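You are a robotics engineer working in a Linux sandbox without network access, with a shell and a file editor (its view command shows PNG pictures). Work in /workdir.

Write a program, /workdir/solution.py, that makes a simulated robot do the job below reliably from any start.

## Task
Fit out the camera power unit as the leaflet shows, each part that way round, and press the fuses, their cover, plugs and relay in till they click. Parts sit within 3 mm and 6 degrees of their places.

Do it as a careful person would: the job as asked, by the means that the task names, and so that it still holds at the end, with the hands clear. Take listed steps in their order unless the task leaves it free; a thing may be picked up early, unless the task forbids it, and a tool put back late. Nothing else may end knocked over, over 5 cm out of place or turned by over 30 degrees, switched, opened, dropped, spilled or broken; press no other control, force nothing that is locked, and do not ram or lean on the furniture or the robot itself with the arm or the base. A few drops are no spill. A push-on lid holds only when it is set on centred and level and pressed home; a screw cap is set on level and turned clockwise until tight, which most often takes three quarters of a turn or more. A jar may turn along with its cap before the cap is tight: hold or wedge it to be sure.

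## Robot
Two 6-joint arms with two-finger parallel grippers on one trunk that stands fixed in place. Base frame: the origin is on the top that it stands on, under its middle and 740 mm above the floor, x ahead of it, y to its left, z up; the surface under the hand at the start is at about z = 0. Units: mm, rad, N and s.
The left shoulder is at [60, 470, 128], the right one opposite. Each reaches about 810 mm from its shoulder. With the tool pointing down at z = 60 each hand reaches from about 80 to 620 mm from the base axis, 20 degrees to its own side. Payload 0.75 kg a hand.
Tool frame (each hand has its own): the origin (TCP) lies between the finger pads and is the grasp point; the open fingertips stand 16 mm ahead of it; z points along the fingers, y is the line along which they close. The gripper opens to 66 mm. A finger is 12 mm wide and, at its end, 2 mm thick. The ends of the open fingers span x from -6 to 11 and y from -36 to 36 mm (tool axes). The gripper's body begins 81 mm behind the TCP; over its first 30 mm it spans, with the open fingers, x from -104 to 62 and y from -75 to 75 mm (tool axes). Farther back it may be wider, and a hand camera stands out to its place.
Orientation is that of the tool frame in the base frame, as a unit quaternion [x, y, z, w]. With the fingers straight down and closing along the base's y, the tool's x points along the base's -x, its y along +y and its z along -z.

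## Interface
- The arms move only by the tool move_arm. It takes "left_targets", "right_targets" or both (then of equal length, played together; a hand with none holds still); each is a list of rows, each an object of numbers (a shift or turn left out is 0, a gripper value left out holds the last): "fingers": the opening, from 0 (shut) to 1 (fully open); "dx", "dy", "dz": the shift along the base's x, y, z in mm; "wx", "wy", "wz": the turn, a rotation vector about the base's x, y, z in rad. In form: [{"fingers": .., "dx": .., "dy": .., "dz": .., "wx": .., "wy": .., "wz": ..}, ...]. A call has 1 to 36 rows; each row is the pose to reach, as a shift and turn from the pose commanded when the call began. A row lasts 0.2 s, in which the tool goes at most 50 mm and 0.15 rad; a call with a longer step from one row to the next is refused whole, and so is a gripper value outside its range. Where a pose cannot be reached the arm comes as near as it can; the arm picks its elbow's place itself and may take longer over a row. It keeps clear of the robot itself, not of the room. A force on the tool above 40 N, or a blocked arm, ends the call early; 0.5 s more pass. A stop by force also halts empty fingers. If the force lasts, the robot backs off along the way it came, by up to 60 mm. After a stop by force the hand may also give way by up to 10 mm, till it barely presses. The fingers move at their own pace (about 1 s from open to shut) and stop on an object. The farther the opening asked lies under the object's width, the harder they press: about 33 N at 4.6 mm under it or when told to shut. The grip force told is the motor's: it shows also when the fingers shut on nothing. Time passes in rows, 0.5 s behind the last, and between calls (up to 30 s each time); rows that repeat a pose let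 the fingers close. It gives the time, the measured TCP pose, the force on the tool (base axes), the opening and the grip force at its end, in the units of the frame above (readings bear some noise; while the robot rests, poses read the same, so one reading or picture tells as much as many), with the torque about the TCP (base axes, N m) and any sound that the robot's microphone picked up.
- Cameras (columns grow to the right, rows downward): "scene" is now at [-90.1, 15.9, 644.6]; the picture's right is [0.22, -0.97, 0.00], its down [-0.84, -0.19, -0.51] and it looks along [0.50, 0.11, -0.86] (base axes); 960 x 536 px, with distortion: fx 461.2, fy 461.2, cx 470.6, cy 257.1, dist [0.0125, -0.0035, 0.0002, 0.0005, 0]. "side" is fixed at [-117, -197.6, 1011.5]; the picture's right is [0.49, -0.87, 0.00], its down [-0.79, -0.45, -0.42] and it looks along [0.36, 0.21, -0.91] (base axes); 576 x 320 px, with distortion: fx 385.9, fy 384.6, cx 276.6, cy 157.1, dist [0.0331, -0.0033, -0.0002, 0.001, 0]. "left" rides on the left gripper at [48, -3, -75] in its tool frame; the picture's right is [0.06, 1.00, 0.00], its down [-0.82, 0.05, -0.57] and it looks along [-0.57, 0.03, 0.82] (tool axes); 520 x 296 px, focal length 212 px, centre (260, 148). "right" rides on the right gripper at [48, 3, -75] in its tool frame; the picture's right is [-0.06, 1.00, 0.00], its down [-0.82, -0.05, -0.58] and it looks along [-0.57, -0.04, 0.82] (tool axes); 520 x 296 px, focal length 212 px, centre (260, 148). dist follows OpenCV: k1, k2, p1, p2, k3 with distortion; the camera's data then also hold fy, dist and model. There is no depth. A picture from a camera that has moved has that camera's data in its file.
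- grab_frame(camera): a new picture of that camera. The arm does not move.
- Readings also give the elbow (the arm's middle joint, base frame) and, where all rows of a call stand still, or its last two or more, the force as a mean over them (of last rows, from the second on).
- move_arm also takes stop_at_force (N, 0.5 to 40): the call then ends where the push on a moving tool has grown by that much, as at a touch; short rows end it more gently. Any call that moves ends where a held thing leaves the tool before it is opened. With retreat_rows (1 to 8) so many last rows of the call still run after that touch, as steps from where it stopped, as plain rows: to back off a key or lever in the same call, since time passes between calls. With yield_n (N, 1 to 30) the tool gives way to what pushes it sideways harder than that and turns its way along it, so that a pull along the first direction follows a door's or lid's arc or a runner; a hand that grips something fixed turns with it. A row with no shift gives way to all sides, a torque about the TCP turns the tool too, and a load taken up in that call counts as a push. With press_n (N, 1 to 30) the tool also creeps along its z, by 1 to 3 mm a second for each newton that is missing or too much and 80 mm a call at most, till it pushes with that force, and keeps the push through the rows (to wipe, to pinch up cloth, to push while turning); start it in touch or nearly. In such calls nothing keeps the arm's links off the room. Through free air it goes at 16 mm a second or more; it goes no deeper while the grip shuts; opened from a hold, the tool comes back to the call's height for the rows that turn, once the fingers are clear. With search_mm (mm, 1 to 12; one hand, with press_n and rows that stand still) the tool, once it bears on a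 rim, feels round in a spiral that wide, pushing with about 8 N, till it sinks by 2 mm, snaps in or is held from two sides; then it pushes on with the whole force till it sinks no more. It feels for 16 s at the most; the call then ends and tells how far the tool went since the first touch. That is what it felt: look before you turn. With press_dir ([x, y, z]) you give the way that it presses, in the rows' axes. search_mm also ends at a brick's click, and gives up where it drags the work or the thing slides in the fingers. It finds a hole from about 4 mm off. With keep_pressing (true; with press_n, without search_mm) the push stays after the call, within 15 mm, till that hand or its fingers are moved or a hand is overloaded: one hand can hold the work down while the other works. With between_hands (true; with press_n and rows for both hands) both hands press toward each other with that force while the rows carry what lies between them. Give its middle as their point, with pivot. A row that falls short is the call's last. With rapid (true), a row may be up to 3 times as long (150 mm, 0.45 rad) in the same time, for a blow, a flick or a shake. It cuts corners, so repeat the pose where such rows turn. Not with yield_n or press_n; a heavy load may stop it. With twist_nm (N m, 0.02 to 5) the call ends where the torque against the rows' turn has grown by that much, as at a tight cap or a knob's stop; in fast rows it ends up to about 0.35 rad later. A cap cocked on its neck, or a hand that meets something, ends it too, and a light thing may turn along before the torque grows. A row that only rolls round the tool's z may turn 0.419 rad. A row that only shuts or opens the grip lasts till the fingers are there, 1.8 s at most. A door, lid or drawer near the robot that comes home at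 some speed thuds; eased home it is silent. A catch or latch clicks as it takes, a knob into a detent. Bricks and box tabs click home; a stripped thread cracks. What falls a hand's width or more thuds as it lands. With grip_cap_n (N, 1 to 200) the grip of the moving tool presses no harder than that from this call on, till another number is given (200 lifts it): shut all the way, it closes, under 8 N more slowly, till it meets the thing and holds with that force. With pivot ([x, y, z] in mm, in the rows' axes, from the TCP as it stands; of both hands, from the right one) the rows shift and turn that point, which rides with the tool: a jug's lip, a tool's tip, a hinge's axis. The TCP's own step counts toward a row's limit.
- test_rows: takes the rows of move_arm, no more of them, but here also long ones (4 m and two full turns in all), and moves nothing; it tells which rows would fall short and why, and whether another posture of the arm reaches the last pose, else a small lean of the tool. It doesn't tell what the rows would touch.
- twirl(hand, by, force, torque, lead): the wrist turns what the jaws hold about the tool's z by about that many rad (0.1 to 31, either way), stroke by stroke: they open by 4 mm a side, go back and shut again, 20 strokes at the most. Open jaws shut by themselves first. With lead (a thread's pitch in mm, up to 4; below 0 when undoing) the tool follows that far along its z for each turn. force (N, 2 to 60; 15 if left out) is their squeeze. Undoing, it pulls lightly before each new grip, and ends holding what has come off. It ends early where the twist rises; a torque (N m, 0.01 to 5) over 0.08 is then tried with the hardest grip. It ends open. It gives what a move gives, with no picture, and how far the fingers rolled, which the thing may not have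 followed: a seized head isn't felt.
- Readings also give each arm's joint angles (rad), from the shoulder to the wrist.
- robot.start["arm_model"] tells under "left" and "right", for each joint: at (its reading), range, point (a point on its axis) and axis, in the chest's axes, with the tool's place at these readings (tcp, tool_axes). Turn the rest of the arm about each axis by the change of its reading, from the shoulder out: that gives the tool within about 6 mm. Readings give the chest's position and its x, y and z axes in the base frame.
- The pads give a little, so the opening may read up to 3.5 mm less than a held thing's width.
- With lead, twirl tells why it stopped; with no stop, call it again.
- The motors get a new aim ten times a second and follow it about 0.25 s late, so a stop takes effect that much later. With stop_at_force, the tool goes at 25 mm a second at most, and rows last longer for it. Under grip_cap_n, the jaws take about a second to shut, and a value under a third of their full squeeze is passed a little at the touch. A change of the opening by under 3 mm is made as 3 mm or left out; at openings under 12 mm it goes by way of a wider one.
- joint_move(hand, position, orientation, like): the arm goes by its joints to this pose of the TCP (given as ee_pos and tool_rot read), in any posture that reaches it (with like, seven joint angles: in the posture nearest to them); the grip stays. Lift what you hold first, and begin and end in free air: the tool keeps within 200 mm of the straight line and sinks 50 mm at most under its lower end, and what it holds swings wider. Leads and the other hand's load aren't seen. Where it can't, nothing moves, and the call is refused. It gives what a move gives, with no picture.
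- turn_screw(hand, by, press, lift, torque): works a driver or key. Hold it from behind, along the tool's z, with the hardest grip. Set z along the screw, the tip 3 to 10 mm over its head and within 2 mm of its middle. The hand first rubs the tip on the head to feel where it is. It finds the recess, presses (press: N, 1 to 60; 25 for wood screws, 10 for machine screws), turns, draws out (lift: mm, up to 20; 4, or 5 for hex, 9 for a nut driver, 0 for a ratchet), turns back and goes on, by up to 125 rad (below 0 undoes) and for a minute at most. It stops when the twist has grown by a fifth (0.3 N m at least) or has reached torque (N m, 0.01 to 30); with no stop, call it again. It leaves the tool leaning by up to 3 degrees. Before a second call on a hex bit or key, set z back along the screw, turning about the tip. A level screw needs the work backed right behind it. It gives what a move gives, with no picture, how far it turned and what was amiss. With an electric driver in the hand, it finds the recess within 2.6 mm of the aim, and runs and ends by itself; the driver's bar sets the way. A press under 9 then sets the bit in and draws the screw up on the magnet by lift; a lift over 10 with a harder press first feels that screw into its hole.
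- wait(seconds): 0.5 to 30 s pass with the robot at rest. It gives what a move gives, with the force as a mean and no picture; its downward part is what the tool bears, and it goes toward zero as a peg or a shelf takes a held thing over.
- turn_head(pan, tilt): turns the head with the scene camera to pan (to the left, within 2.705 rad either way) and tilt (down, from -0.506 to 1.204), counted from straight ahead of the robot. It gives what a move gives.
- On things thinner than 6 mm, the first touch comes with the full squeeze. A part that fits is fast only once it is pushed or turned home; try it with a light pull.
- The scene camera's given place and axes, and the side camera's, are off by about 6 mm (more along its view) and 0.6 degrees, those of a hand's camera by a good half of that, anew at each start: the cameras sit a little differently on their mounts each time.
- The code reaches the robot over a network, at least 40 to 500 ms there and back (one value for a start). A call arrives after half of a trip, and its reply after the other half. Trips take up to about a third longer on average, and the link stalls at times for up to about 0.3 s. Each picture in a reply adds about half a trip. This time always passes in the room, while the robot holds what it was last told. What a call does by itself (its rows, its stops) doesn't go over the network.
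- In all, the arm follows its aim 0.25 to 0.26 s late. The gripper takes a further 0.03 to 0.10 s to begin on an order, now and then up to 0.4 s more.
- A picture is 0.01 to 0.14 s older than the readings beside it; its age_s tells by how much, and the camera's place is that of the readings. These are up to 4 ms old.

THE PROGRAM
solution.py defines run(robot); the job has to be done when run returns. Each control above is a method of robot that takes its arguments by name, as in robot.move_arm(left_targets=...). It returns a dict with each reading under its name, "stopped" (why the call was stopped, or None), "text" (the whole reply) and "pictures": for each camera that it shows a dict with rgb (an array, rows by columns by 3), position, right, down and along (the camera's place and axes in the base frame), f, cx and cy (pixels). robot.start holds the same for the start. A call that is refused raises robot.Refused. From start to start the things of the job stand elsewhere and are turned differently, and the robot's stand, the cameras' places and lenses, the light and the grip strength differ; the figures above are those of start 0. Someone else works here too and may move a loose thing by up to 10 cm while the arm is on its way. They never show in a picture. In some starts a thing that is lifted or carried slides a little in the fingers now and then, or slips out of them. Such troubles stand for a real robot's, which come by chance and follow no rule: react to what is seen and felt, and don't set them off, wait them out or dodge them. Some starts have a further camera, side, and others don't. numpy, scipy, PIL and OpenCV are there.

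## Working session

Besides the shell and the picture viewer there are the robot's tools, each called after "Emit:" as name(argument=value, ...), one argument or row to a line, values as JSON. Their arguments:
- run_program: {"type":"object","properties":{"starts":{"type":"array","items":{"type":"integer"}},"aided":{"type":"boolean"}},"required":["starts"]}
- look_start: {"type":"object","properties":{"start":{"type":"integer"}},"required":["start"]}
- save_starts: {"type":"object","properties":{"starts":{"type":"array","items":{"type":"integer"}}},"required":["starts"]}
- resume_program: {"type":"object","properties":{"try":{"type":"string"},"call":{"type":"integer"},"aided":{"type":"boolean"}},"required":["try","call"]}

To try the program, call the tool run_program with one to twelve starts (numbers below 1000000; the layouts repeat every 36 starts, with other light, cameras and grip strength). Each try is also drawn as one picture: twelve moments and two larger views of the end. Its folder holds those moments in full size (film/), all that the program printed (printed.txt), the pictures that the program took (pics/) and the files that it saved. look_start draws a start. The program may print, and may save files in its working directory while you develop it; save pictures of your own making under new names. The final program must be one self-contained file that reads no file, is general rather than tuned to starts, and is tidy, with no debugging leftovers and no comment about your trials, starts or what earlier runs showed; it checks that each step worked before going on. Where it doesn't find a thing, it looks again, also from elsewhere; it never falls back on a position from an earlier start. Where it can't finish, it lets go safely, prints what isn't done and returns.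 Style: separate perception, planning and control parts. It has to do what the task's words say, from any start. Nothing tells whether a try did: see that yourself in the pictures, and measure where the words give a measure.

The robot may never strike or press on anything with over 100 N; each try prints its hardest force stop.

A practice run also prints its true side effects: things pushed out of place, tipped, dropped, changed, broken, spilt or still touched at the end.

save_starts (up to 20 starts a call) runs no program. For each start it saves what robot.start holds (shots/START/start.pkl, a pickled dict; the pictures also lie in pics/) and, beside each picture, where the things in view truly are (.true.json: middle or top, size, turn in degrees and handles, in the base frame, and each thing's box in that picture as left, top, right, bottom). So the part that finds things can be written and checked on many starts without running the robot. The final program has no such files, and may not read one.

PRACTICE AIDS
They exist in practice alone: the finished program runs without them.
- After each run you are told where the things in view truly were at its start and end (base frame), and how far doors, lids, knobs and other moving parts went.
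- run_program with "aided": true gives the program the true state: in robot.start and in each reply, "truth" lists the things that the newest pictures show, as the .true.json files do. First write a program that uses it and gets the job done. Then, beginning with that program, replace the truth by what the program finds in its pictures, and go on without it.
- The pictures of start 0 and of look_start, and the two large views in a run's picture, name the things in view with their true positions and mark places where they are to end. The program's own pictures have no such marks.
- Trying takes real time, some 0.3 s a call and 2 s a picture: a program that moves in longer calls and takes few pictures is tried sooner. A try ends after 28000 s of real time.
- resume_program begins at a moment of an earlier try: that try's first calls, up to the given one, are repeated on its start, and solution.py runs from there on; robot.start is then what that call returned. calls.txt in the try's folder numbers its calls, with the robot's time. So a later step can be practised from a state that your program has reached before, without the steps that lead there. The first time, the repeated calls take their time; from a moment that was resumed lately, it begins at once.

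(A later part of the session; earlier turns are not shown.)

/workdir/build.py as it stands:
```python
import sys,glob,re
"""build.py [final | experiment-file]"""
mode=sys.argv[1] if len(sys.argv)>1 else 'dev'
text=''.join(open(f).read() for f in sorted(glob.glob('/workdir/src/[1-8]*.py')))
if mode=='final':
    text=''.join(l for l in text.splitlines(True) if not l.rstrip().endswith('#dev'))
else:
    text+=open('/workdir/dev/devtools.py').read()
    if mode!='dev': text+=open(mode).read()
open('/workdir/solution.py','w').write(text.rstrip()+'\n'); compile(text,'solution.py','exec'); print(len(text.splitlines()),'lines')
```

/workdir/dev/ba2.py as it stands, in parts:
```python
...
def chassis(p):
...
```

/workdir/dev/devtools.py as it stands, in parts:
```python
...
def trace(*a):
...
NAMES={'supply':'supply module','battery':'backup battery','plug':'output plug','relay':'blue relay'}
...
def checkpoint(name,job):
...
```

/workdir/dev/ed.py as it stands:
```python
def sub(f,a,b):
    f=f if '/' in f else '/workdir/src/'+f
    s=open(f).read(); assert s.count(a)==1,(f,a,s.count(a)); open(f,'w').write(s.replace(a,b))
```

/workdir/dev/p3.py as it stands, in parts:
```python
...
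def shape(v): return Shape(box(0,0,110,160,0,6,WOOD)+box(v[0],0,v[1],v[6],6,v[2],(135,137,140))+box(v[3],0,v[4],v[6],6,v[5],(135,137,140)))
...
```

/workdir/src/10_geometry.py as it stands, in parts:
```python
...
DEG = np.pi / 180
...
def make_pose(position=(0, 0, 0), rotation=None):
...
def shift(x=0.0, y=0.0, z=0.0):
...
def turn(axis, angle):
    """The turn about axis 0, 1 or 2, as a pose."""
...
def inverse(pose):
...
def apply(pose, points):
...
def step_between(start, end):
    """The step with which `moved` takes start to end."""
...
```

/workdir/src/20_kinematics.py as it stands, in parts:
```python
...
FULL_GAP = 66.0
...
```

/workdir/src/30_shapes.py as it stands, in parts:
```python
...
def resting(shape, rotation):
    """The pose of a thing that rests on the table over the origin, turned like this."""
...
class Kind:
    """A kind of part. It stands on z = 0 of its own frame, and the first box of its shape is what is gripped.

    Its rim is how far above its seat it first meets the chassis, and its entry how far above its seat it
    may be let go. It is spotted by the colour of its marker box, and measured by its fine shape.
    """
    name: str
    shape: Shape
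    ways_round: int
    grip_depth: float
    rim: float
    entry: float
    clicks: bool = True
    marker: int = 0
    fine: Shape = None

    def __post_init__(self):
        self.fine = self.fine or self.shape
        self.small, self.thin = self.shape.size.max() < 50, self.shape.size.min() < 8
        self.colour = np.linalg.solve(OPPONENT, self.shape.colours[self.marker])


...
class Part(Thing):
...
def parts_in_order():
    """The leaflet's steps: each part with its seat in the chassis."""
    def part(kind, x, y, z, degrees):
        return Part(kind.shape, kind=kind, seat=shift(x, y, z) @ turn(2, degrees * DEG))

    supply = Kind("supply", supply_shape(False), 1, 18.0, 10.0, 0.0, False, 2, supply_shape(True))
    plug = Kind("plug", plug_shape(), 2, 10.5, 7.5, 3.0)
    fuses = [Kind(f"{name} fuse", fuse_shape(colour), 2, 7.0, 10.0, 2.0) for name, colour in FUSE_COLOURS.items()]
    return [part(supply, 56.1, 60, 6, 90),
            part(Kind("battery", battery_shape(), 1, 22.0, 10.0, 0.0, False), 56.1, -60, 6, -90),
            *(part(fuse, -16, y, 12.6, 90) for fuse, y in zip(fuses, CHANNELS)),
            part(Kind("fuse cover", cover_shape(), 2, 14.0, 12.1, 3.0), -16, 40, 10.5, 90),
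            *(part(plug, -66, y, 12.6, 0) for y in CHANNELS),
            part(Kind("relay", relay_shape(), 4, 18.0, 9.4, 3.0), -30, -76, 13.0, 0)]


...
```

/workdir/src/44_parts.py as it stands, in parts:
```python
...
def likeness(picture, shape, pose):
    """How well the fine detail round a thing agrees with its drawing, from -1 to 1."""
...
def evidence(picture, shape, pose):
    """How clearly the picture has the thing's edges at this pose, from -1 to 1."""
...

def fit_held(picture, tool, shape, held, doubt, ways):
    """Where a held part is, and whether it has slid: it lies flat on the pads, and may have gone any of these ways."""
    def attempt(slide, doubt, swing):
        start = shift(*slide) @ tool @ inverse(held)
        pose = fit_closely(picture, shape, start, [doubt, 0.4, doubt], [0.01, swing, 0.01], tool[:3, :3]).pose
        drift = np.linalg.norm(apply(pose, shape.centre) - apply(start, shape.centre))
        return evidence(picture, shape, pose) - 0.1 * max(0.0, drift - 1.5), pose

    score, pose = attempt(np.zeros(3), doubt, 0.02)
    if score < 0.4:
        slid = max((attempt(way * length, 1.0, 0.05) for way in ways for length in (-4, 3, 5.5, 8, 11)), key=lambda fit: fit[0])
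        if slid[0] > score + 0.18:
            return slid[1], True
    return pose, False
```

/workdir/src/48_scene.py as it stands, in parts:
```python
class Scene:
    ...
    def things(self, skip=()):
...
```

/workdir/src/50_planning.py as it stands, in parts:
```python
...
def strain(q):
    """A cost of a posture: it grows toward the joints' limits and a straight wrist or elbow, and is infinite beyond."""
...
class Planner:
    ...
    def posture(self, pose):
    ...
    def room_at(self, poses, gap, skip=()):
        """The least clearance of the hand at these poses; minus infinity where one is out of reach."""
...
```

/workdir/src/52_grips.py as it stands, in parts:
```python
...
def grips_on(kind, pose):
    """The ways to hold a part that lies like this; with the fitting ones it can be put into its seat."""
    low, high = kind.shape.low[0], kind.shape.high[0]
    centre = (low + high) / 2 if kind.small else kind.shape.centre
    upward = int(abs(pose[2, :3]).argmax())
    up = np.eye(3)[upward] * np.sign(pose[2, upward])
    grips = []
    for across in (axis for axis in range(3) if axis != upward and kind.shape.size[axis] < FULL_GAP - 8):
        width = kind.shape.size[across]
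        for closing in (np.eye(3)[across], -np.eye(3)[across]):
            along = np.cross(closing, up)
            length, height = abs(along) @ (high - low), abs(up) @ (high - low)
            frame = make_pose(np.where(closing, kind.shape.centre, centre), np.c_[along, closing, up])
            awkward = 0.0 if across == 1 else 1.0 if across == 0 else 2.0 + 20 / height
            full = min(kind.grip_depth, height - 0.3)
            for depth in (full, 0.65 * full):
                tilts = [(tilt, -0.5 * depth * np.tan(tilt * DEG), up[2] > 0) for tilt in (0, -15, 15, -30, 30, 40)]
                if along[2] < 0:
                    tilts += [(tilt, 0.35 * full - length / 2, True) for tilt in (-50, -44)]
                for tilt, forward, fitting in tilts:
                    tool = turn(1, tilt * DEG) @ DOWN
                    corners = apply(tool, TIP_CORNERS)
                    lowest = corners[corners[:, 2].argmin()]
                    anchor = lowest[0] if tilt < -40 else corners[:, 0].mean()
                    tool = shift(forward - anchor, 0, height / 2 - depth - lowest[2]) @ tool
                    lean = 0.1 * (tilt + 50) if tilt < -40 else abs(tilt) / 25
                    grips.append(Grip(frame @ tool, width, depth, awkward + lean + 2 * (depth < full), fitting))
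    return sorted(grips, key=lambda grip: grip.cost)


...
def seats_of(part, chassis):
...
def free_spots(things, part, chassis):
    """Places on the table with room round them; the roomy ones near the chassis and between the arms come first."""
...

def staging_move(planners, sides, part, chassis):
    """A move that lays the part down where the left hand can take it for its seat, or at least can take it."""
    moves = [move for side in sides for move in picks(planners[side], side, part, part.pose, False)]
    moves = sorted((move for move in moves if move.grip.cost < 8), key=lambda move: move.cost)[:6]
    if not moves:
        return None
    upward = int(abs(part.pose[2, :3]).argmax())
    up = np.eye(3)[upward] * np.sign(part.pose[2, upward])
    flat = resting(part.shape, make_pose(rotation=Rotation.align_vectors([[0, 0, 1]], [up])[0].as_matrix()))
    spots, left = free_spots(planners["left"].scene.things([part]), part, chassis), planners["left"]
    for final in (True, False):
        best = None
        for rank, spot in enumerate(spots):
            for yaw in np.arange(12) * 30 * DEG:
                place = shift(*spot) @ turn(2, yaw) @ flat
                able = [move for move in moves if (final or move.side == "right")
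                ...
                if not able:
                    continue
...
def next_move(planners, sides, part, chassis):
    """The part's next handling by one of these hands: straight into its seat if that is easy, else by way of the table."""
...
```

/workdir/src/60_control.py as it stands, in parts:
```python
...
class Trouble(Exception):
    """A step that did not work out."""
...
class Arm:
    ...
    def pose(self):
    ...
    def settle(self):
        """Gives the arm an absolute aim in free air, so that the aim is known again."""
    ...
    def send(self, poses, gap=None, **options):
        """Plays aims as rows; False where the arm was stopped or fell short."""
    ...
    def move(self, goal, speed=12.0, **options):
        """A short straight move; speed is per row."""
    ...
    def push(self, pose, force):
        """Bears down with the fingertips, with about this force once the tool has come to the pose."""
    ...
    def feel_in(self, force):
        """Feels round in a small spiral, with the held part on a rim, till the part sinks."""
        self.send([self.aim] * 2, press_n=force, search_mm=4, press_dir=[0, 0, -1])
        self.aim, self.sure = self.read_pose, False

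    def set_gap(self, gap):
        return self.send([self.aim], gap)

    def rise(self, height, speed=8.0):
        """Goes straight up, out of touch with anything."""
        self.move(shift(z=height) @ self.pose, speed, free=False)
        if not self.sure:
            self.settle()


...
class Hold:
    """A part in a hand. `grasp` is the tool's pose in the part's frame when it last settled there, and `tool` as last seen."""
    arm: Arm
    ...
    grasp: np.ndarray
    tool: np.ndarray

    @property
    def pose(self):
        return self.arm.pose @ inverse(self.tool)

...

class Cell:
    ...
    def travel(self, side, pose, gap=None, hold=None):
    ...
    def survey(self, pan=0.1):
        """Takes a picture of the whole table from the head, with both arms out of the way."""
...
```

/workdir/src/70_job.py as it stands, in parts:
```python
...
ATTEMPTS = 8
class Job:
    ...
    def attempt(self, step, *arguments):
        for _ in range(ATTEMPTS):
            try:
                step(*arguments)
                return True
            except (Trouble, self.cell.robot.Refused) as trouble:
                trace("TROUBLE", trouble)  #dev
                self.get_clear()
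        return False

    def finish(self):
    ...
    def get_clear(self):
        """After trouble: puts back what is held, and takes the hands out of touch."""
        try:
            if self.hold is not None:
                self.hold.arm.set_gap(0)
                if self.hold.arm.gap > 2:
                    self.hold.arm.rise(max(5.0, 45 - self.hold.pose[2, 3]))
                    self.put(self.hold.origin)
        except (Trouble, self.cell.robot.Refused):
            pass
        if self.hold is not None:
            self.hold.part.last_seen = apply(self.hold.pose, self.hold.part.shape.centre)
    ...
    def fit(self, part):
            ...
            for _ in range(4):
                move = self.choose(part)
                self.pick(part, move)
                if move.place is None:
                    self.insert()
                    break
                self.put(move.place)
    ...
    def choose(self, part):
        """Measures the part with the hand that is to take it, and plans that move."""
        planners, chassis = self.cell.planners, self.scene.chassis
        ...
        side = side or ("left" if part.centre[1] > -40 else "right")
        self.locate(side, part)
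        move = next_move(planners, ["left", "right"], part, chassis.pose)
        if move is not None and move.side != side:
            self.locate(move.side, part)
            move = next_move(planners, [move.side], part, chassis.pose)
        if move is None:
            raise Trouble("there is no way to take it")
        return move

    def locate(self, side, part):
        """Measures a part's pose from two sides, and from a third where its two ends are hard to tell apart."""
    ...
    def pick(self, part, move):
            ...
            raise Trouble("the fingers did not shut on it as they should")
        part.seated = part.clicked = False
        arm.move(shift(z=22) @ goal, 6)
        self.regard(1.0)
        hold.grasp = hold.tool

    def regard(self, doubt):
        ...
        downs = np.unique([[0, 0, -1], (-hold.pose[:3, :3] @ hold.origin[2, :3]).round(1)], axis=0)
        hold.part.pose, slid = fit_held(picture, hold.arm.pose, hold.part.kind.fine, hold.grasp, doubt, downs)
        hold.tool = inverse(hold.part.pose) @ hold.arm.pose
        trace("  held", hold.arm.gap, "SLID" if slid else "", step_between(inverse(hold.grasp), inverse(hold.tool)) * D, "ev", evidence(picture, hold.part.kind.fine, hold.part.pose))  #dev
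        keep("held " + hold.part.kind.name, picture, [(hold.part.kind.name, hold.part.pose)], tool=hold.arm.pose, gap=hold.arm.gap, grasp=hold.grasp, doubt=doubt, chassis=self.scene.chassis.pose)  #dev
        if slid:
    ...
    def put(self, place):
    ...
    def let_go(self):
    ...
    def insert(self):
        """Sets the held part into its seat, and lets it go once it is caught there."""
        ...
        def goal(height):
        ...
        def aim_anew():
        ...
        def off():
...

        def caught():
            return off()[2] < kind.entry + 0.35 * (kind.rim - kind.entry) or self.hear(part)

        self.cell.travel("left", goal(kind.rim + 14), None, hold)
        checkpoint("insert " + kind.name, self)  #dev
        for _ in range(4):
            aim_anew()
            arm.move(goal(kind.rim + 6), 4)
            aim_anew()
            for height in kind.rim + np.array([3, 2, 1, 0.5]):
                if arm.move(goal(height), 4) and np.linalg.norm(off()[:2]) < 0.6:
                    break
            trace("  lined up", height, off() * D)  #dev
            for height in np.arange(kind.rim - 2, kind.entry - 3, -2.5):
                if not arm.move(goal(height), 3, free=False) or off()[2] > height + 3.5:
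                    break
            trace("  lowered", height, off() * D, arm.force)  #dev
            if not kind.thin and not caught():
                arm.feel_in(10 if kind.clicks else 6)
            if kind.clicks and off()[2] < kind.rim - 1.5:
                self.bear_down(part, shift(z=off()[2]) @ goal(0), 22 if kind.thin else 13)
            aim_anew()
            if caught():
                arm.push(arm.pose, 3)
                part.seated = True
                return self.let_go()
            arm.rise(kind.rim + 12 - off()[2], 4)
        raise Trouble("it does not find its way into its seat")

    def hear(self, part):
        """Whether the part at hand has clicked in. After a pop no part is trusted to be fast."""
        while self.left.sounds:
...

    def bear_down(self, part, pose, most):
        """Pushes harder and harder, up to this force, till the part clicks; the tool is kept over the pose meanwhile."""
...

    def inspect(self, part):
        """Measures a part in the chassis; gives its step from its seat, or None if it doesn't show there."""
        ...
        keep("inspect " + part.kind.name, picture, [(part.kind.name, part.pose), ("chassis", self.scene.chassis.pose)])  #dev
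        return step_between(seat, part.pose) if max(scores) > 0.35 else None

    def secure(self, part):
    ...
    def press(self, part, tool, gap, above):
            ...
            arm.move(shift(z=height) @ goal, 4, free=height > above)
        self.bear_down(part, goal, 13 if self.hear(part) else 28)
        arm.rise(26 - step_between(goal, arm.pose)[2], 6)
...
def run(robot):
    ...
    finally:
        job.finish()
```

```bash
cd /workdir; cat > /tmp/ed1.py <<'E'
import sys; sys.path.insert(0,'dev')
from ed import sub
sub('52_grips.py','0.35 * full - length / 2, True)','0.2 * full - length / 2, True)')
sub('52_grips.py','''def staging_move(planners, sides, part, chassis):''','''def laid_flat(shape, pose):
    """The pose over the origin in which a thing rests on the side that is lowest now."""
    upward = int(abs(pose[2, :3]).argmax())
    up = np.eye(3)[upward] * np.sign(pose[2, upward])
    return resting(shape, make_pose(rotation=Rotation.align_vectors([[0, 0, 1]], [up])[0].as_matrix()))


def spare_place(planner, part, origin, held, width):
    """Where to lay a held part down again, the same side up as at its origin."""
    for spot in free_spots(planner.scene.things([part]), part, planner.scene.chassis.pose):
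        places = [shift(*spot) @ turn(2, yaw) @ laid_flat(part.shape, origin) for yaw in np.arange(12) * 30 * DEG]
        for place in sorted(places, key=lambda place: strain(planner.posture(place @ held)))[:3]:
            if planner.room_at([shift(z=4) @ place @ held], min(width + 12, FULL_GAP), [part]) > 3:
                return place
    return origin


def staging_move(planners, sides, part, chassis):''')
sub('52_grips.py','''    upward = int(abs(part.pose[2, :3]).argmax())
    up = np.eye(3)[upward] * np.sign(part.pose[2, upward])
    flat = resting(part.shape, make_pose(rotation=Rotation.align_vectors([[0, 0, 1]], [up])[0].as_matrix()))
    spots, left = free_spots(planners["left"].scene.things([part]), part, chassis), planners["left"]
''','''    flat, left = laid_flat(part.shape, part.pose), planners["left"]
    spots = free_spots(left.scene.things([part]), part, chassis)
''')
sub('44_parts.py','''def fit_held(picture, tool, shape, held, doubt, ways):
    """Where a held part is, and whether it has slid: it lies flat on the pads, and may have gone any of these ways."""''',
'''def fit_held(picture, tool, shape, held, doubt, slides):
    """How clearly a held part shows, and where: it lies flat on the pads, and may have made any of these slides."""''')
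sub('44_parts.py','''    score, pose = attempt(np.zeros(3), doubt, 0.02)
    if score < 0.4:
        slid = max((attempt(way * length, 1.0, 0.05) for way in ways for length in (-4, 3, 5.5, 8, 11)), key=lambda fit: fit[0])
        if slid[0] > score + 0.18:
            return slid[1], True
    return pose, False''','''    still = attempt(np.zeros(3), doubt, 0.02)
    if still[0] >= 0.4:
        return still
    slid = max((attempt(slide, 1.0, 0.05) for slide in slides), key=lambda fit: fit[0])
    return slid if slid[0] > still[0] + 0.18 else still''')
sub('30_shapes.py','''    Its rim is how far above its seat it first meets the chassis, and its entry how far above its seat it
    may be let go. It is spotted by the colour of its marker box, and measured by its fine shape.''',
'''    Counted from its seat, it first meets the chassis at the height `rim`, sinks to `entry` with no push, and
    may be let go under `catch`. It is spotted by the colour of its marker box, and measured by its fine shape.''')
sub('30_shapes.py','''    entry: float
''','''    entry: float
    catch: float
''')
sub('30_shapes.py','1, 18.0, 10.0, 0.0, False, 2,','1, 18.0, 10.0, 0.0, 3.5, False, 2,')
sub('30_shapes.py','2, 10.5, 7.5, 3.0)','2, 10.5, 7.5, 3.0, 4.6)')
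sub('30_shapes.py','2, 7.0, 10.0, 2.0)','2, 7.0, 10.0, 2.0, 2.6)')
sub('30_shapes.py','1, 22.0, 10.0, 0.0, False)','1, 22.0, 10.0, 0.0, 3.5, False)')
sub('30_shapes.py','2, 14.0, 12.1, 3.0)','2, 14.0, 12.1, 3.0, 6.2)')
sub('30_shapes.py','4, 18.0, 9.4, 3.0)','4, 18.0, 9.4, 3.0, 5.2)')
sub('60_control.py','''        self.send([self.aim] * 2, press_n=force, search_mm=4, press_dir=[0, 0, -1])
        self.aim, self.sure = self.read_pose, False
''','''        self.send([self.aim] * 2, press_n=force, search_mm=4, press_dir=[0, 0, -1])
        self.aim, self.sure = self.read_pose, False
        trace("  felt in", self.pose[:3, 3], self.force)  #dev
        self.settle()
        trace("  settled", self.pose[:3, 3], self.force)  #dev
''')
sub('60_control.py','''        self.move(shift(z=height) @ self.pose, speed, free=False)
        if not self.sure:
            self.settle()
''','''        goal = shift(z=height) @ self.pose
        for _ in range(3):
            self.move(goal, speed, free=False)
            if not self.sure:
                self.settle()
            if self.pose[2, 3] > goal[2, 3] - 5:
                break
''')
sub('60_control.py','''"""A part in a hand. `grasp` is the tool's pose in the part's frame when it last settled there, and `tool` as last seen."""''',
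 '''"""A part in a hand. `grasp` is the tool's pose in the part's frame as it was taken, and `tool` as last seen."""''')
sub('60_control.py','''    tool: np.ndarray

    @property''','''    tool: np.ndarray
    loose: bool = False

    @property''')
sub('70_job.py','''        for _ in range(ATTEMPTS):
            try:
                step(*arguments)
                return True
            except (Trouble, self.cell.robot.Refused) as trouble:
                trace("TROUBLE", trouble)  #dev
                self.get_clear()
        return False
''','''        for earlier in range(ATTEMPTS):
            try:
                if earlier:
                    self.get_clear()
                    self.cell.survey()
                step(*arguments)
                return True
            except (Trouble, self.cell.robot.Refused) as trouble:
                trace("TROUBLE", trouble)  #dev
        return False
''')
sub('70_job.py','''        """After trouble: puts back what is held, and takes the hands out of touch."""
        try:
            if self.hold is not None:
                self.hold.arm.set_gap(0)
                if self.hold.arm.gap > 2:
                    self.hold.arm.rise(max(5.0, 45 - self.hold.pose[2, 3]))
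                    self.put(self.hold.origin)
        except (Trouble, self.cell.robot.Refused):
            pass
''','''        """After trouble: lays down what is held, and takes the hands out of touch."""
        hold = self.hold
        try:
            if hold is not None and hold.arm.set_gap(0) and hold.arm.gap > 2:
                hold.arm.rise(max(5.0, 45 - hold.pose[2, 3]))
                self.put(spare_place(self.cell.planners[hold.arm.side], hold.part, hold.origin, hold.tool, hold.grip.width))
        except (Trouble, self.cell.robot.Refused) as trouble:
            trace("TROUBLE in clearing", trouble)  #dev
            pass
''')
sub('70_job.py','''        hold.part.pose, slid = fit_held(picture, hold.arm.pose, hold.part.kind.fine, hold.grasp, doubt, downs)
        hold.tool = inverse(hold.part.pose) @ hold.arm.pose
        trace("  held", hold.arm.gap, "SLID" if slid else "", step_between(inverse(hold.grasp), inverse(hold.tool)) * D, "ev", evidence(picture, hold.part.kind.fine, hold.part.pose))  #dev
''','''        slides = [down * length for down in downs for length in (-4, *np.arange(3, hold.grip.depth + 5, 2.5))]
        score, hold.part.pose = fit_held(picture, hold.arm.pose, hold.part.kind.fine, hold.grasp, doubt, slides)
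        hold.tool = inverse(hold.part.pose) @ hold.arm.pose
        slid = np.linalg.norm(apply(inverse(hold.tool) - inverse(hold.grasp), hold.part.shape.centre)) > 3.5
        hold.loose |= slid or score < 0.25
        trace("  held", hold.arm.gap, "SLID" if slid else "LOOSE" if hold.loose else "", step_between(inverse(hold.grasp), inverse(hold.tool)) * D, "ev", score)  #dev
''')
s=open('src/70_job.py').read()
a=s.index('        def caught():'); b=s.index('    def hear(self')
s=s[:a]+'''        def caught():
            return self.hear(part) or (-3 < off()[2] < kind.catch and np.linalg.norm(off()[:2]) < 3)

        def lower():
            for height in kind.rim + np.array([3, 2, 1, 0.5]):
                if not arm.move(goal(height), 4) or np.linalg.norm(off()[:2]) < 0.6 or off()[2] > height + 3:
                    break
            trace("  lined up", height, off() * D)  #dev
            for height in np.arange(kind.rim - 2, kind.entry - 3, -2.5):
                if not arm.move(goal(height), 3, free=False) or off()[2] > height + 3.5:
                    break
            trace("  lowered", height, off() * D, arm.force)  #dev
            if not kind.thin and not caught():
                arm.feel_in(10 if kind.clicks else 6)
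            if kind.clicks and not self.hear(part) and off()[2] < kind.rim - 1.5:
                self.bear_down(part, shift(z=off()[2]) @ goal(0), 21 if kind.thin else 16, goal(-1 if kind.thin else -3))

        self.cell.travel("left", goal(kind.rim + 14), None, hold)
        checkpoint("insert " + kind.name, self)  #dev
        for step in (lambda: arm.move(goal(kind.rim + 6), 4), lower, lambda: arm.rise(kind.rim + 12 - off()[2], 4)) * 4:
            aim_anew()
            if caught():
                arm.push(arm.pose, 3)
                part.seated = True
                return self.let_go()
            if hold.loose:
                raise Trouble("it has moved in the fingers")
            step()
        raise Trouble("it does not find its way into its seat")

'''+s[b:]
a=s.index('    def bear_down('); b=s.index('    def inspect(')
s=s[:a]+'''    def bear_down(self, part, pose, most, lowest):
        """Pushes harder and harder, up to this force, till the part clicks or the tool sinks to its lowest pose."""
        arm, clicked, lean = self.left, self.hear(part), np.zeros(2)
        for force in range(6, most + 1, 5):
            going = arm.push(shift(*lean) @ pose, force)
            trace("  push", force, step_between(lowest, arm.pose) * D, arm.force, lean)  #dev
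            if not going or np.linalg.norm(arm.force) > 32 or self.hear(part) > clicked or arm.pose[2, 3] < lowest[2, 3]:
                break
            lean = np.clip(lean - 0.7 * step_between(pose, arm.pose)[:2], -3, 3)

'''+s[b:]
open('src/70_job.py','w').write(s)
sub('70_job.py','self.bear_down(part, goal, 13 if self.hear(part) else 28)','self.bear_down(part, goal, 11 if self.hear(part) else 26, shift(z=-4) @ goal)')
sub('70_job.py','''        job.finish()
''','''        job.finish()
        judge(robot)  #dev
''')
open('dev/devtools.py','a').write('''
def judge(robot):
    robot.turn_head(pan=0.1,tilt=0.98); T=robot.grab_frame(camera='scene').get('truth')
    if not T: return
    pickle.dump(T,open('keep/end.pkl','wb'))
    ch=[t for t in T if t['name']=='power unit chassis'][0]; C=shift(*ch['centre'][:2])@turn(2,ch['yaw']*DEG+np.pi/2); bad=[]
    for p in parts_in_order():
        want=apply(C@p.seat,p.shape.centre); ts=[t for t in T if t['name']==NAMES.get(p.kind.name,p.kind.name)]
        if not ts: bad.append(p.kind.name+' unseen'); continue
        t=min(ts,key=lambda t:np.linalg.norm(np.array(t['centre'])-want)); off=np.array(t['centre'])-want
        yaw=t['yaw']-ch['yaw']; span=360/p.kind.ways_round; yaw=(yaw+span/2)%span-span/2
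        if np.linalg.norm(off[:2])>2.5 or abs(off[2])>1.6 or t.get('tilt',0)>4 or abs(yaw)>4: bad.append('%s %s y%d t%d'%(p.kind.name,off.round(0),yaw,t.get('tilt',0)))
    trace('VERDICT','GOOD' if not bad else 'BAD %d: '%len(bad)+'; '.join(bad[:3]))
''')
E
python3 /tmp/ed1.py; python3 build.py dev; sed -n '/def insert/,/def hear/p' src/70_job.py
```

```text
2194 lines
    def insert(self):
        """Sets the held part into its seat, and lets it go once it is caught there."""
        hold, arm, chassis = self.hold, self.left, self.scene.chassis
        part, kind = hold.part, hold.part.kind
        way = best_seat(self.cell.planners["left"], part, chassis.pose, hold.tool, hold.grip.width)[0]
        if way is None:
            raise Trouble("held like this, it does not go into its seat")
        part.seat = seats_of(part, np.eye(4))[way]

        def goal(height):
            return shift(z=height) @ chassis.pose @ part.seat @ hold.tool

        def aim_anew():
            if not self.scene.sight_chassis(self.regard(0.5)):
                raise Trouble("the chassis is not where it was")
            trace("  off seat", off() * D, arm.force, truth_note(self, part))  #dev

        def off():
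            return step_between(goal(0), arm.pose)

        def caught():
            return self.hear(part) or (-3 < off()[2] < kind.catch and np.linalg.norm(off()[:2]) < 3)

        def lower():
            for height in kind.rim + np.array([3, 2, 1, 0.5]):
                if not arm.move(goal(height), 4) or np.linalg.norm(off()[:2]) < 0.6 or off()[2] > height + 3:
                    break
            trace("  lined up", height, off() * D)  #dev
            for height in np.arange(kind.rim - 2, kind.entry - 3, -2.5):
                if not arm.move(goal(height), 3, free=False) or off()[2] > height + 3.5:
                    break
            trace("  lowered", height, off() * D, arm.force)  #dev
            if not kind.thin and not caught():
                arm.feel_in(10 if kind.clicks else 6)
            if kind.clicks and not self.hear(part) and off()[2] < kind.rim - 1.5:
                self.bear_down(part, shift(z=off()[2]) @ goal(0), 21 if kind.thin else 16, goal(-1 if kind.thin else -3))

        self.cell.travel("left", goal(kind.rim + 14), None, hold)
        checkpoint("insert " + kind.name, self)  #dev
        for step in (lambda: arm.move(goal(kind.rim + 6), 4), lower, lambda: arm.rise(kind.rim + 12 - off()[2], 4)) * 4:
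            aim_anew()
            if caught():
                arm.push(arm.pose, 3)
                part.seated = True
                return self.let_go()
            if hold.loose:
                raise Trouble("it has moved in the fingers")
            step()
        raise Trouble("it does not find its way into its seat")

    def hear(self, part):
```

```bash
cd /workdir; cat > /tmp/ed2.py <<'E'
import sys; sys.path.insert(0,'dev')
from ed import sub
sub('70_job.py','return self.hear(part) or (-3 < off()[2] < kind.catch and np.linalg.norm(off()[:2]) < 3)',
 'return off()[2] < kind.rim if self.hear(part) else -3 < off()[2] < kind.catch and np.linalg.norm(off()[:2]) < 3')
sub('70_job.py','''        part.seated = part.clicked = False
        arm.move(shift(z=22) @ goal, 6)
''','''        arm.move(shift(z=22) @ goal, 6)
        self.hear(part)
        part.seated = part.clicked = False
''')
sub('70_job.py','''        return step_between(seat, part.pose) if max(scores) > 0.35 else None
''','''        trusted = self.hear(part) or not part.kind.small or max(scores) + likeness(picture, shape, part.pose) > 0.7
        return step_between(seat, part.pose) if trusted and max(scores) > 0.35 else None
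''')
sub('70_job.py','''                move = self.choose(part)
                self.pick(part, move)
''','''                move = self.choose(part)
                if move is None:
                    break
                self.pick(part, move)
''')
sub('70_job.py','''        """Measures the part with the hand that is to take it, and plans that move."""''',
'''        """Measures the part with the hand that is to take it, and plans that move; None if it turns out to be in its seat."""''')
sub('70_job.py','''        self.locate(side, part)
        move = next_move(planners, ["left", "right"], part, chassis.pose)
''','''        self.locate(side, part)
        for seat in seats_of(part, np.eye(4)):
            off = step_between(chassis.pose @ seat, part.pose)
            if np.linalg.norm(off[:2]) < 2.5 and off[2] < part.kind.rim - 2 and np.linalg.norm(off[3:]) < 10 * DEG:
                part.seat, part.seated = seat, True
                return None
        move = next_move(planners, ["left", "right"], part, chassis.pose)
''')
E
python3 /tmp/ed2.py; python3 build.py dev; cat layouts.txt | head -40
```

```text
2203 lines
--- 0 ['scene', 'right', 'left', 'side'] [0.223, 1.038] [-90.1  15.9 644.6] [310.3, 171.6, 282.2] [335.6, -112.8, 244.5]
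    supply module [58.0, 185.0, 17.0] [99.0, 52.0, 34.0] -68.0 0 
    backup battery [425.0, 315.0, 26.0] [97.0, 43.0, 52.0] 66.0 0 
    purple fuse [262.0, -303.0, 3.0] [5.0, 19.0, 19.0] 141.0 90 
    pink fuse [158.0, -50.0, 3.0] [5.0, 19.0, 19.0] -170.0 90 
    orange fuse [231.0, -50.0, 3.0] [5.0, 19.0, 19.0] -62.0 90 
    red fuse [393.0, -111.0, 3.0] [5.0, 19.0, 19.0] -25.0 90 
    output plug [449.0, 132.0, 6.0] [16.0, 12.0, 23.0] 156.0 90 
    output plug [346.0, -159.0, 6.0] [16.0, 12.0, 23.0] -103.0 90 
    output plug [451.0, 37.0, 6.0] [16.0, 12.0, 23.0] -66.0 90 
    output plug [437.0, -194.0, 6.0] [16.0, 12.0, 23.0] -71.0 90 
    blue relay [167.0, 27.0, 14.0] [28.0, 28.0, 36.0] 30.0 90 
    fuse cover [216.0, 313.0, 14.0] [133.0, 34.0, 28.0] -138.0 0 
    fuse stand [278.0, -145.0, 8.0] [160.0, 110.0, 15.0] -90.0 0 
    power unit chassis [313.0, 100.0, 11.0] [250.0, 200.0, 23.0] -90.0 0 
    leaflet [594.0, 185.0, 133.0] [420.0, 193.0, 265.0] -85.0 0 
    sensor board [296.0, -376.0, 23.0] [46.0, 46.0, 14.0] -90.0 0 
--- 1 ['scene', 'right', 'left', 'side'] [0.351, 1.068] [-96.1  23.4 645. ] [344.9, 83.0, 240.4] [355.6, -220.3, 238.5]
    supply module [250.0, 389.0, 17.0] [99.0, 52.0, 34.0] 155.0 0 
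    backup battery [125.0, 2.0, 26.0] [97.0, 43.0, 52.0] 4.0 0 
    purple fuse [481.0, -242.0, 3.0] [5.0, 19.0, 19.0] 131.0 90 
    pink fuse [249.0, -210.0, 6.0] [5.0, 19.0, 19.0] -84.0 110 
    orange fuse [361.0, -206.0, 6.0] [5.0, 19.0, 19.0] 1.0 110 
    red fuse [424.0, -159.0, 3.0] [5.0, 19.0, 19.0] -32.0 90 
    output plug [182.0, -187.0, 6.0] [16.0, 12.0, 23.0] -123.0 90 
    output plug [99.0, -121.0, 6.0] [16.0, 12.0, 23.0] -77.0 90 
    output plug [163.0, -130.0, 6.0] [16.0, 12.0, 23.0] -87.0 90 
    output plug [524.0, -204.0, 6.0] [16.0, 12.0, 23.0] 21.0 90 
    blue relay [503.0, 165.0, 14.0] [28.0, 28.0, 36.0] 145.0 90 
    fuse cover [419.0, 331.0, 14.0] [133.0, 34.0, 28.0] -70.0 0 
    power unit chassis [313.0, 100.0, 11.0] [250.0, 200.0, 23.0] -90.0 0 
    fuse stand [302.0, -126.0, 8.0] [160.0, 110.0, 15.0] -91.0 0 
    sealing ring [380.0, -376.0, 18.0] [58.0, 58.0, 4.0] -90.0 0 
    sensor board [296.0, -376.0, 23.0] [46.0, 46.0, 14.0] -90.0 0 
--- 2 ['scene', 'right', 'left', 'side'] [0.093, 1.079] [-93.    6.3 644.3] [276.6, 314.5, 329.3] [395.9, -469.8, 204.7]
    supply module [238.0, 414.0, 17.0] [99.0, 52.0, 34.0] 153.0 0 
    backup battery [360.0, 402.0, 26.0] [97.0, 43.0, 52.0] -67.0 0 
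    purple fuse [340.0, -56.0, 6.0] [5.0, 19.0, 19.0] 20.0 100 
    pink fuse [316.0, -184.0, 3.0] [5.0, 19.0, 19.0] 64.0 90 
    orange fuse [374.0, 32.0, 3.0] [5.0, 19.0, 19.0] -1.0 90 
```

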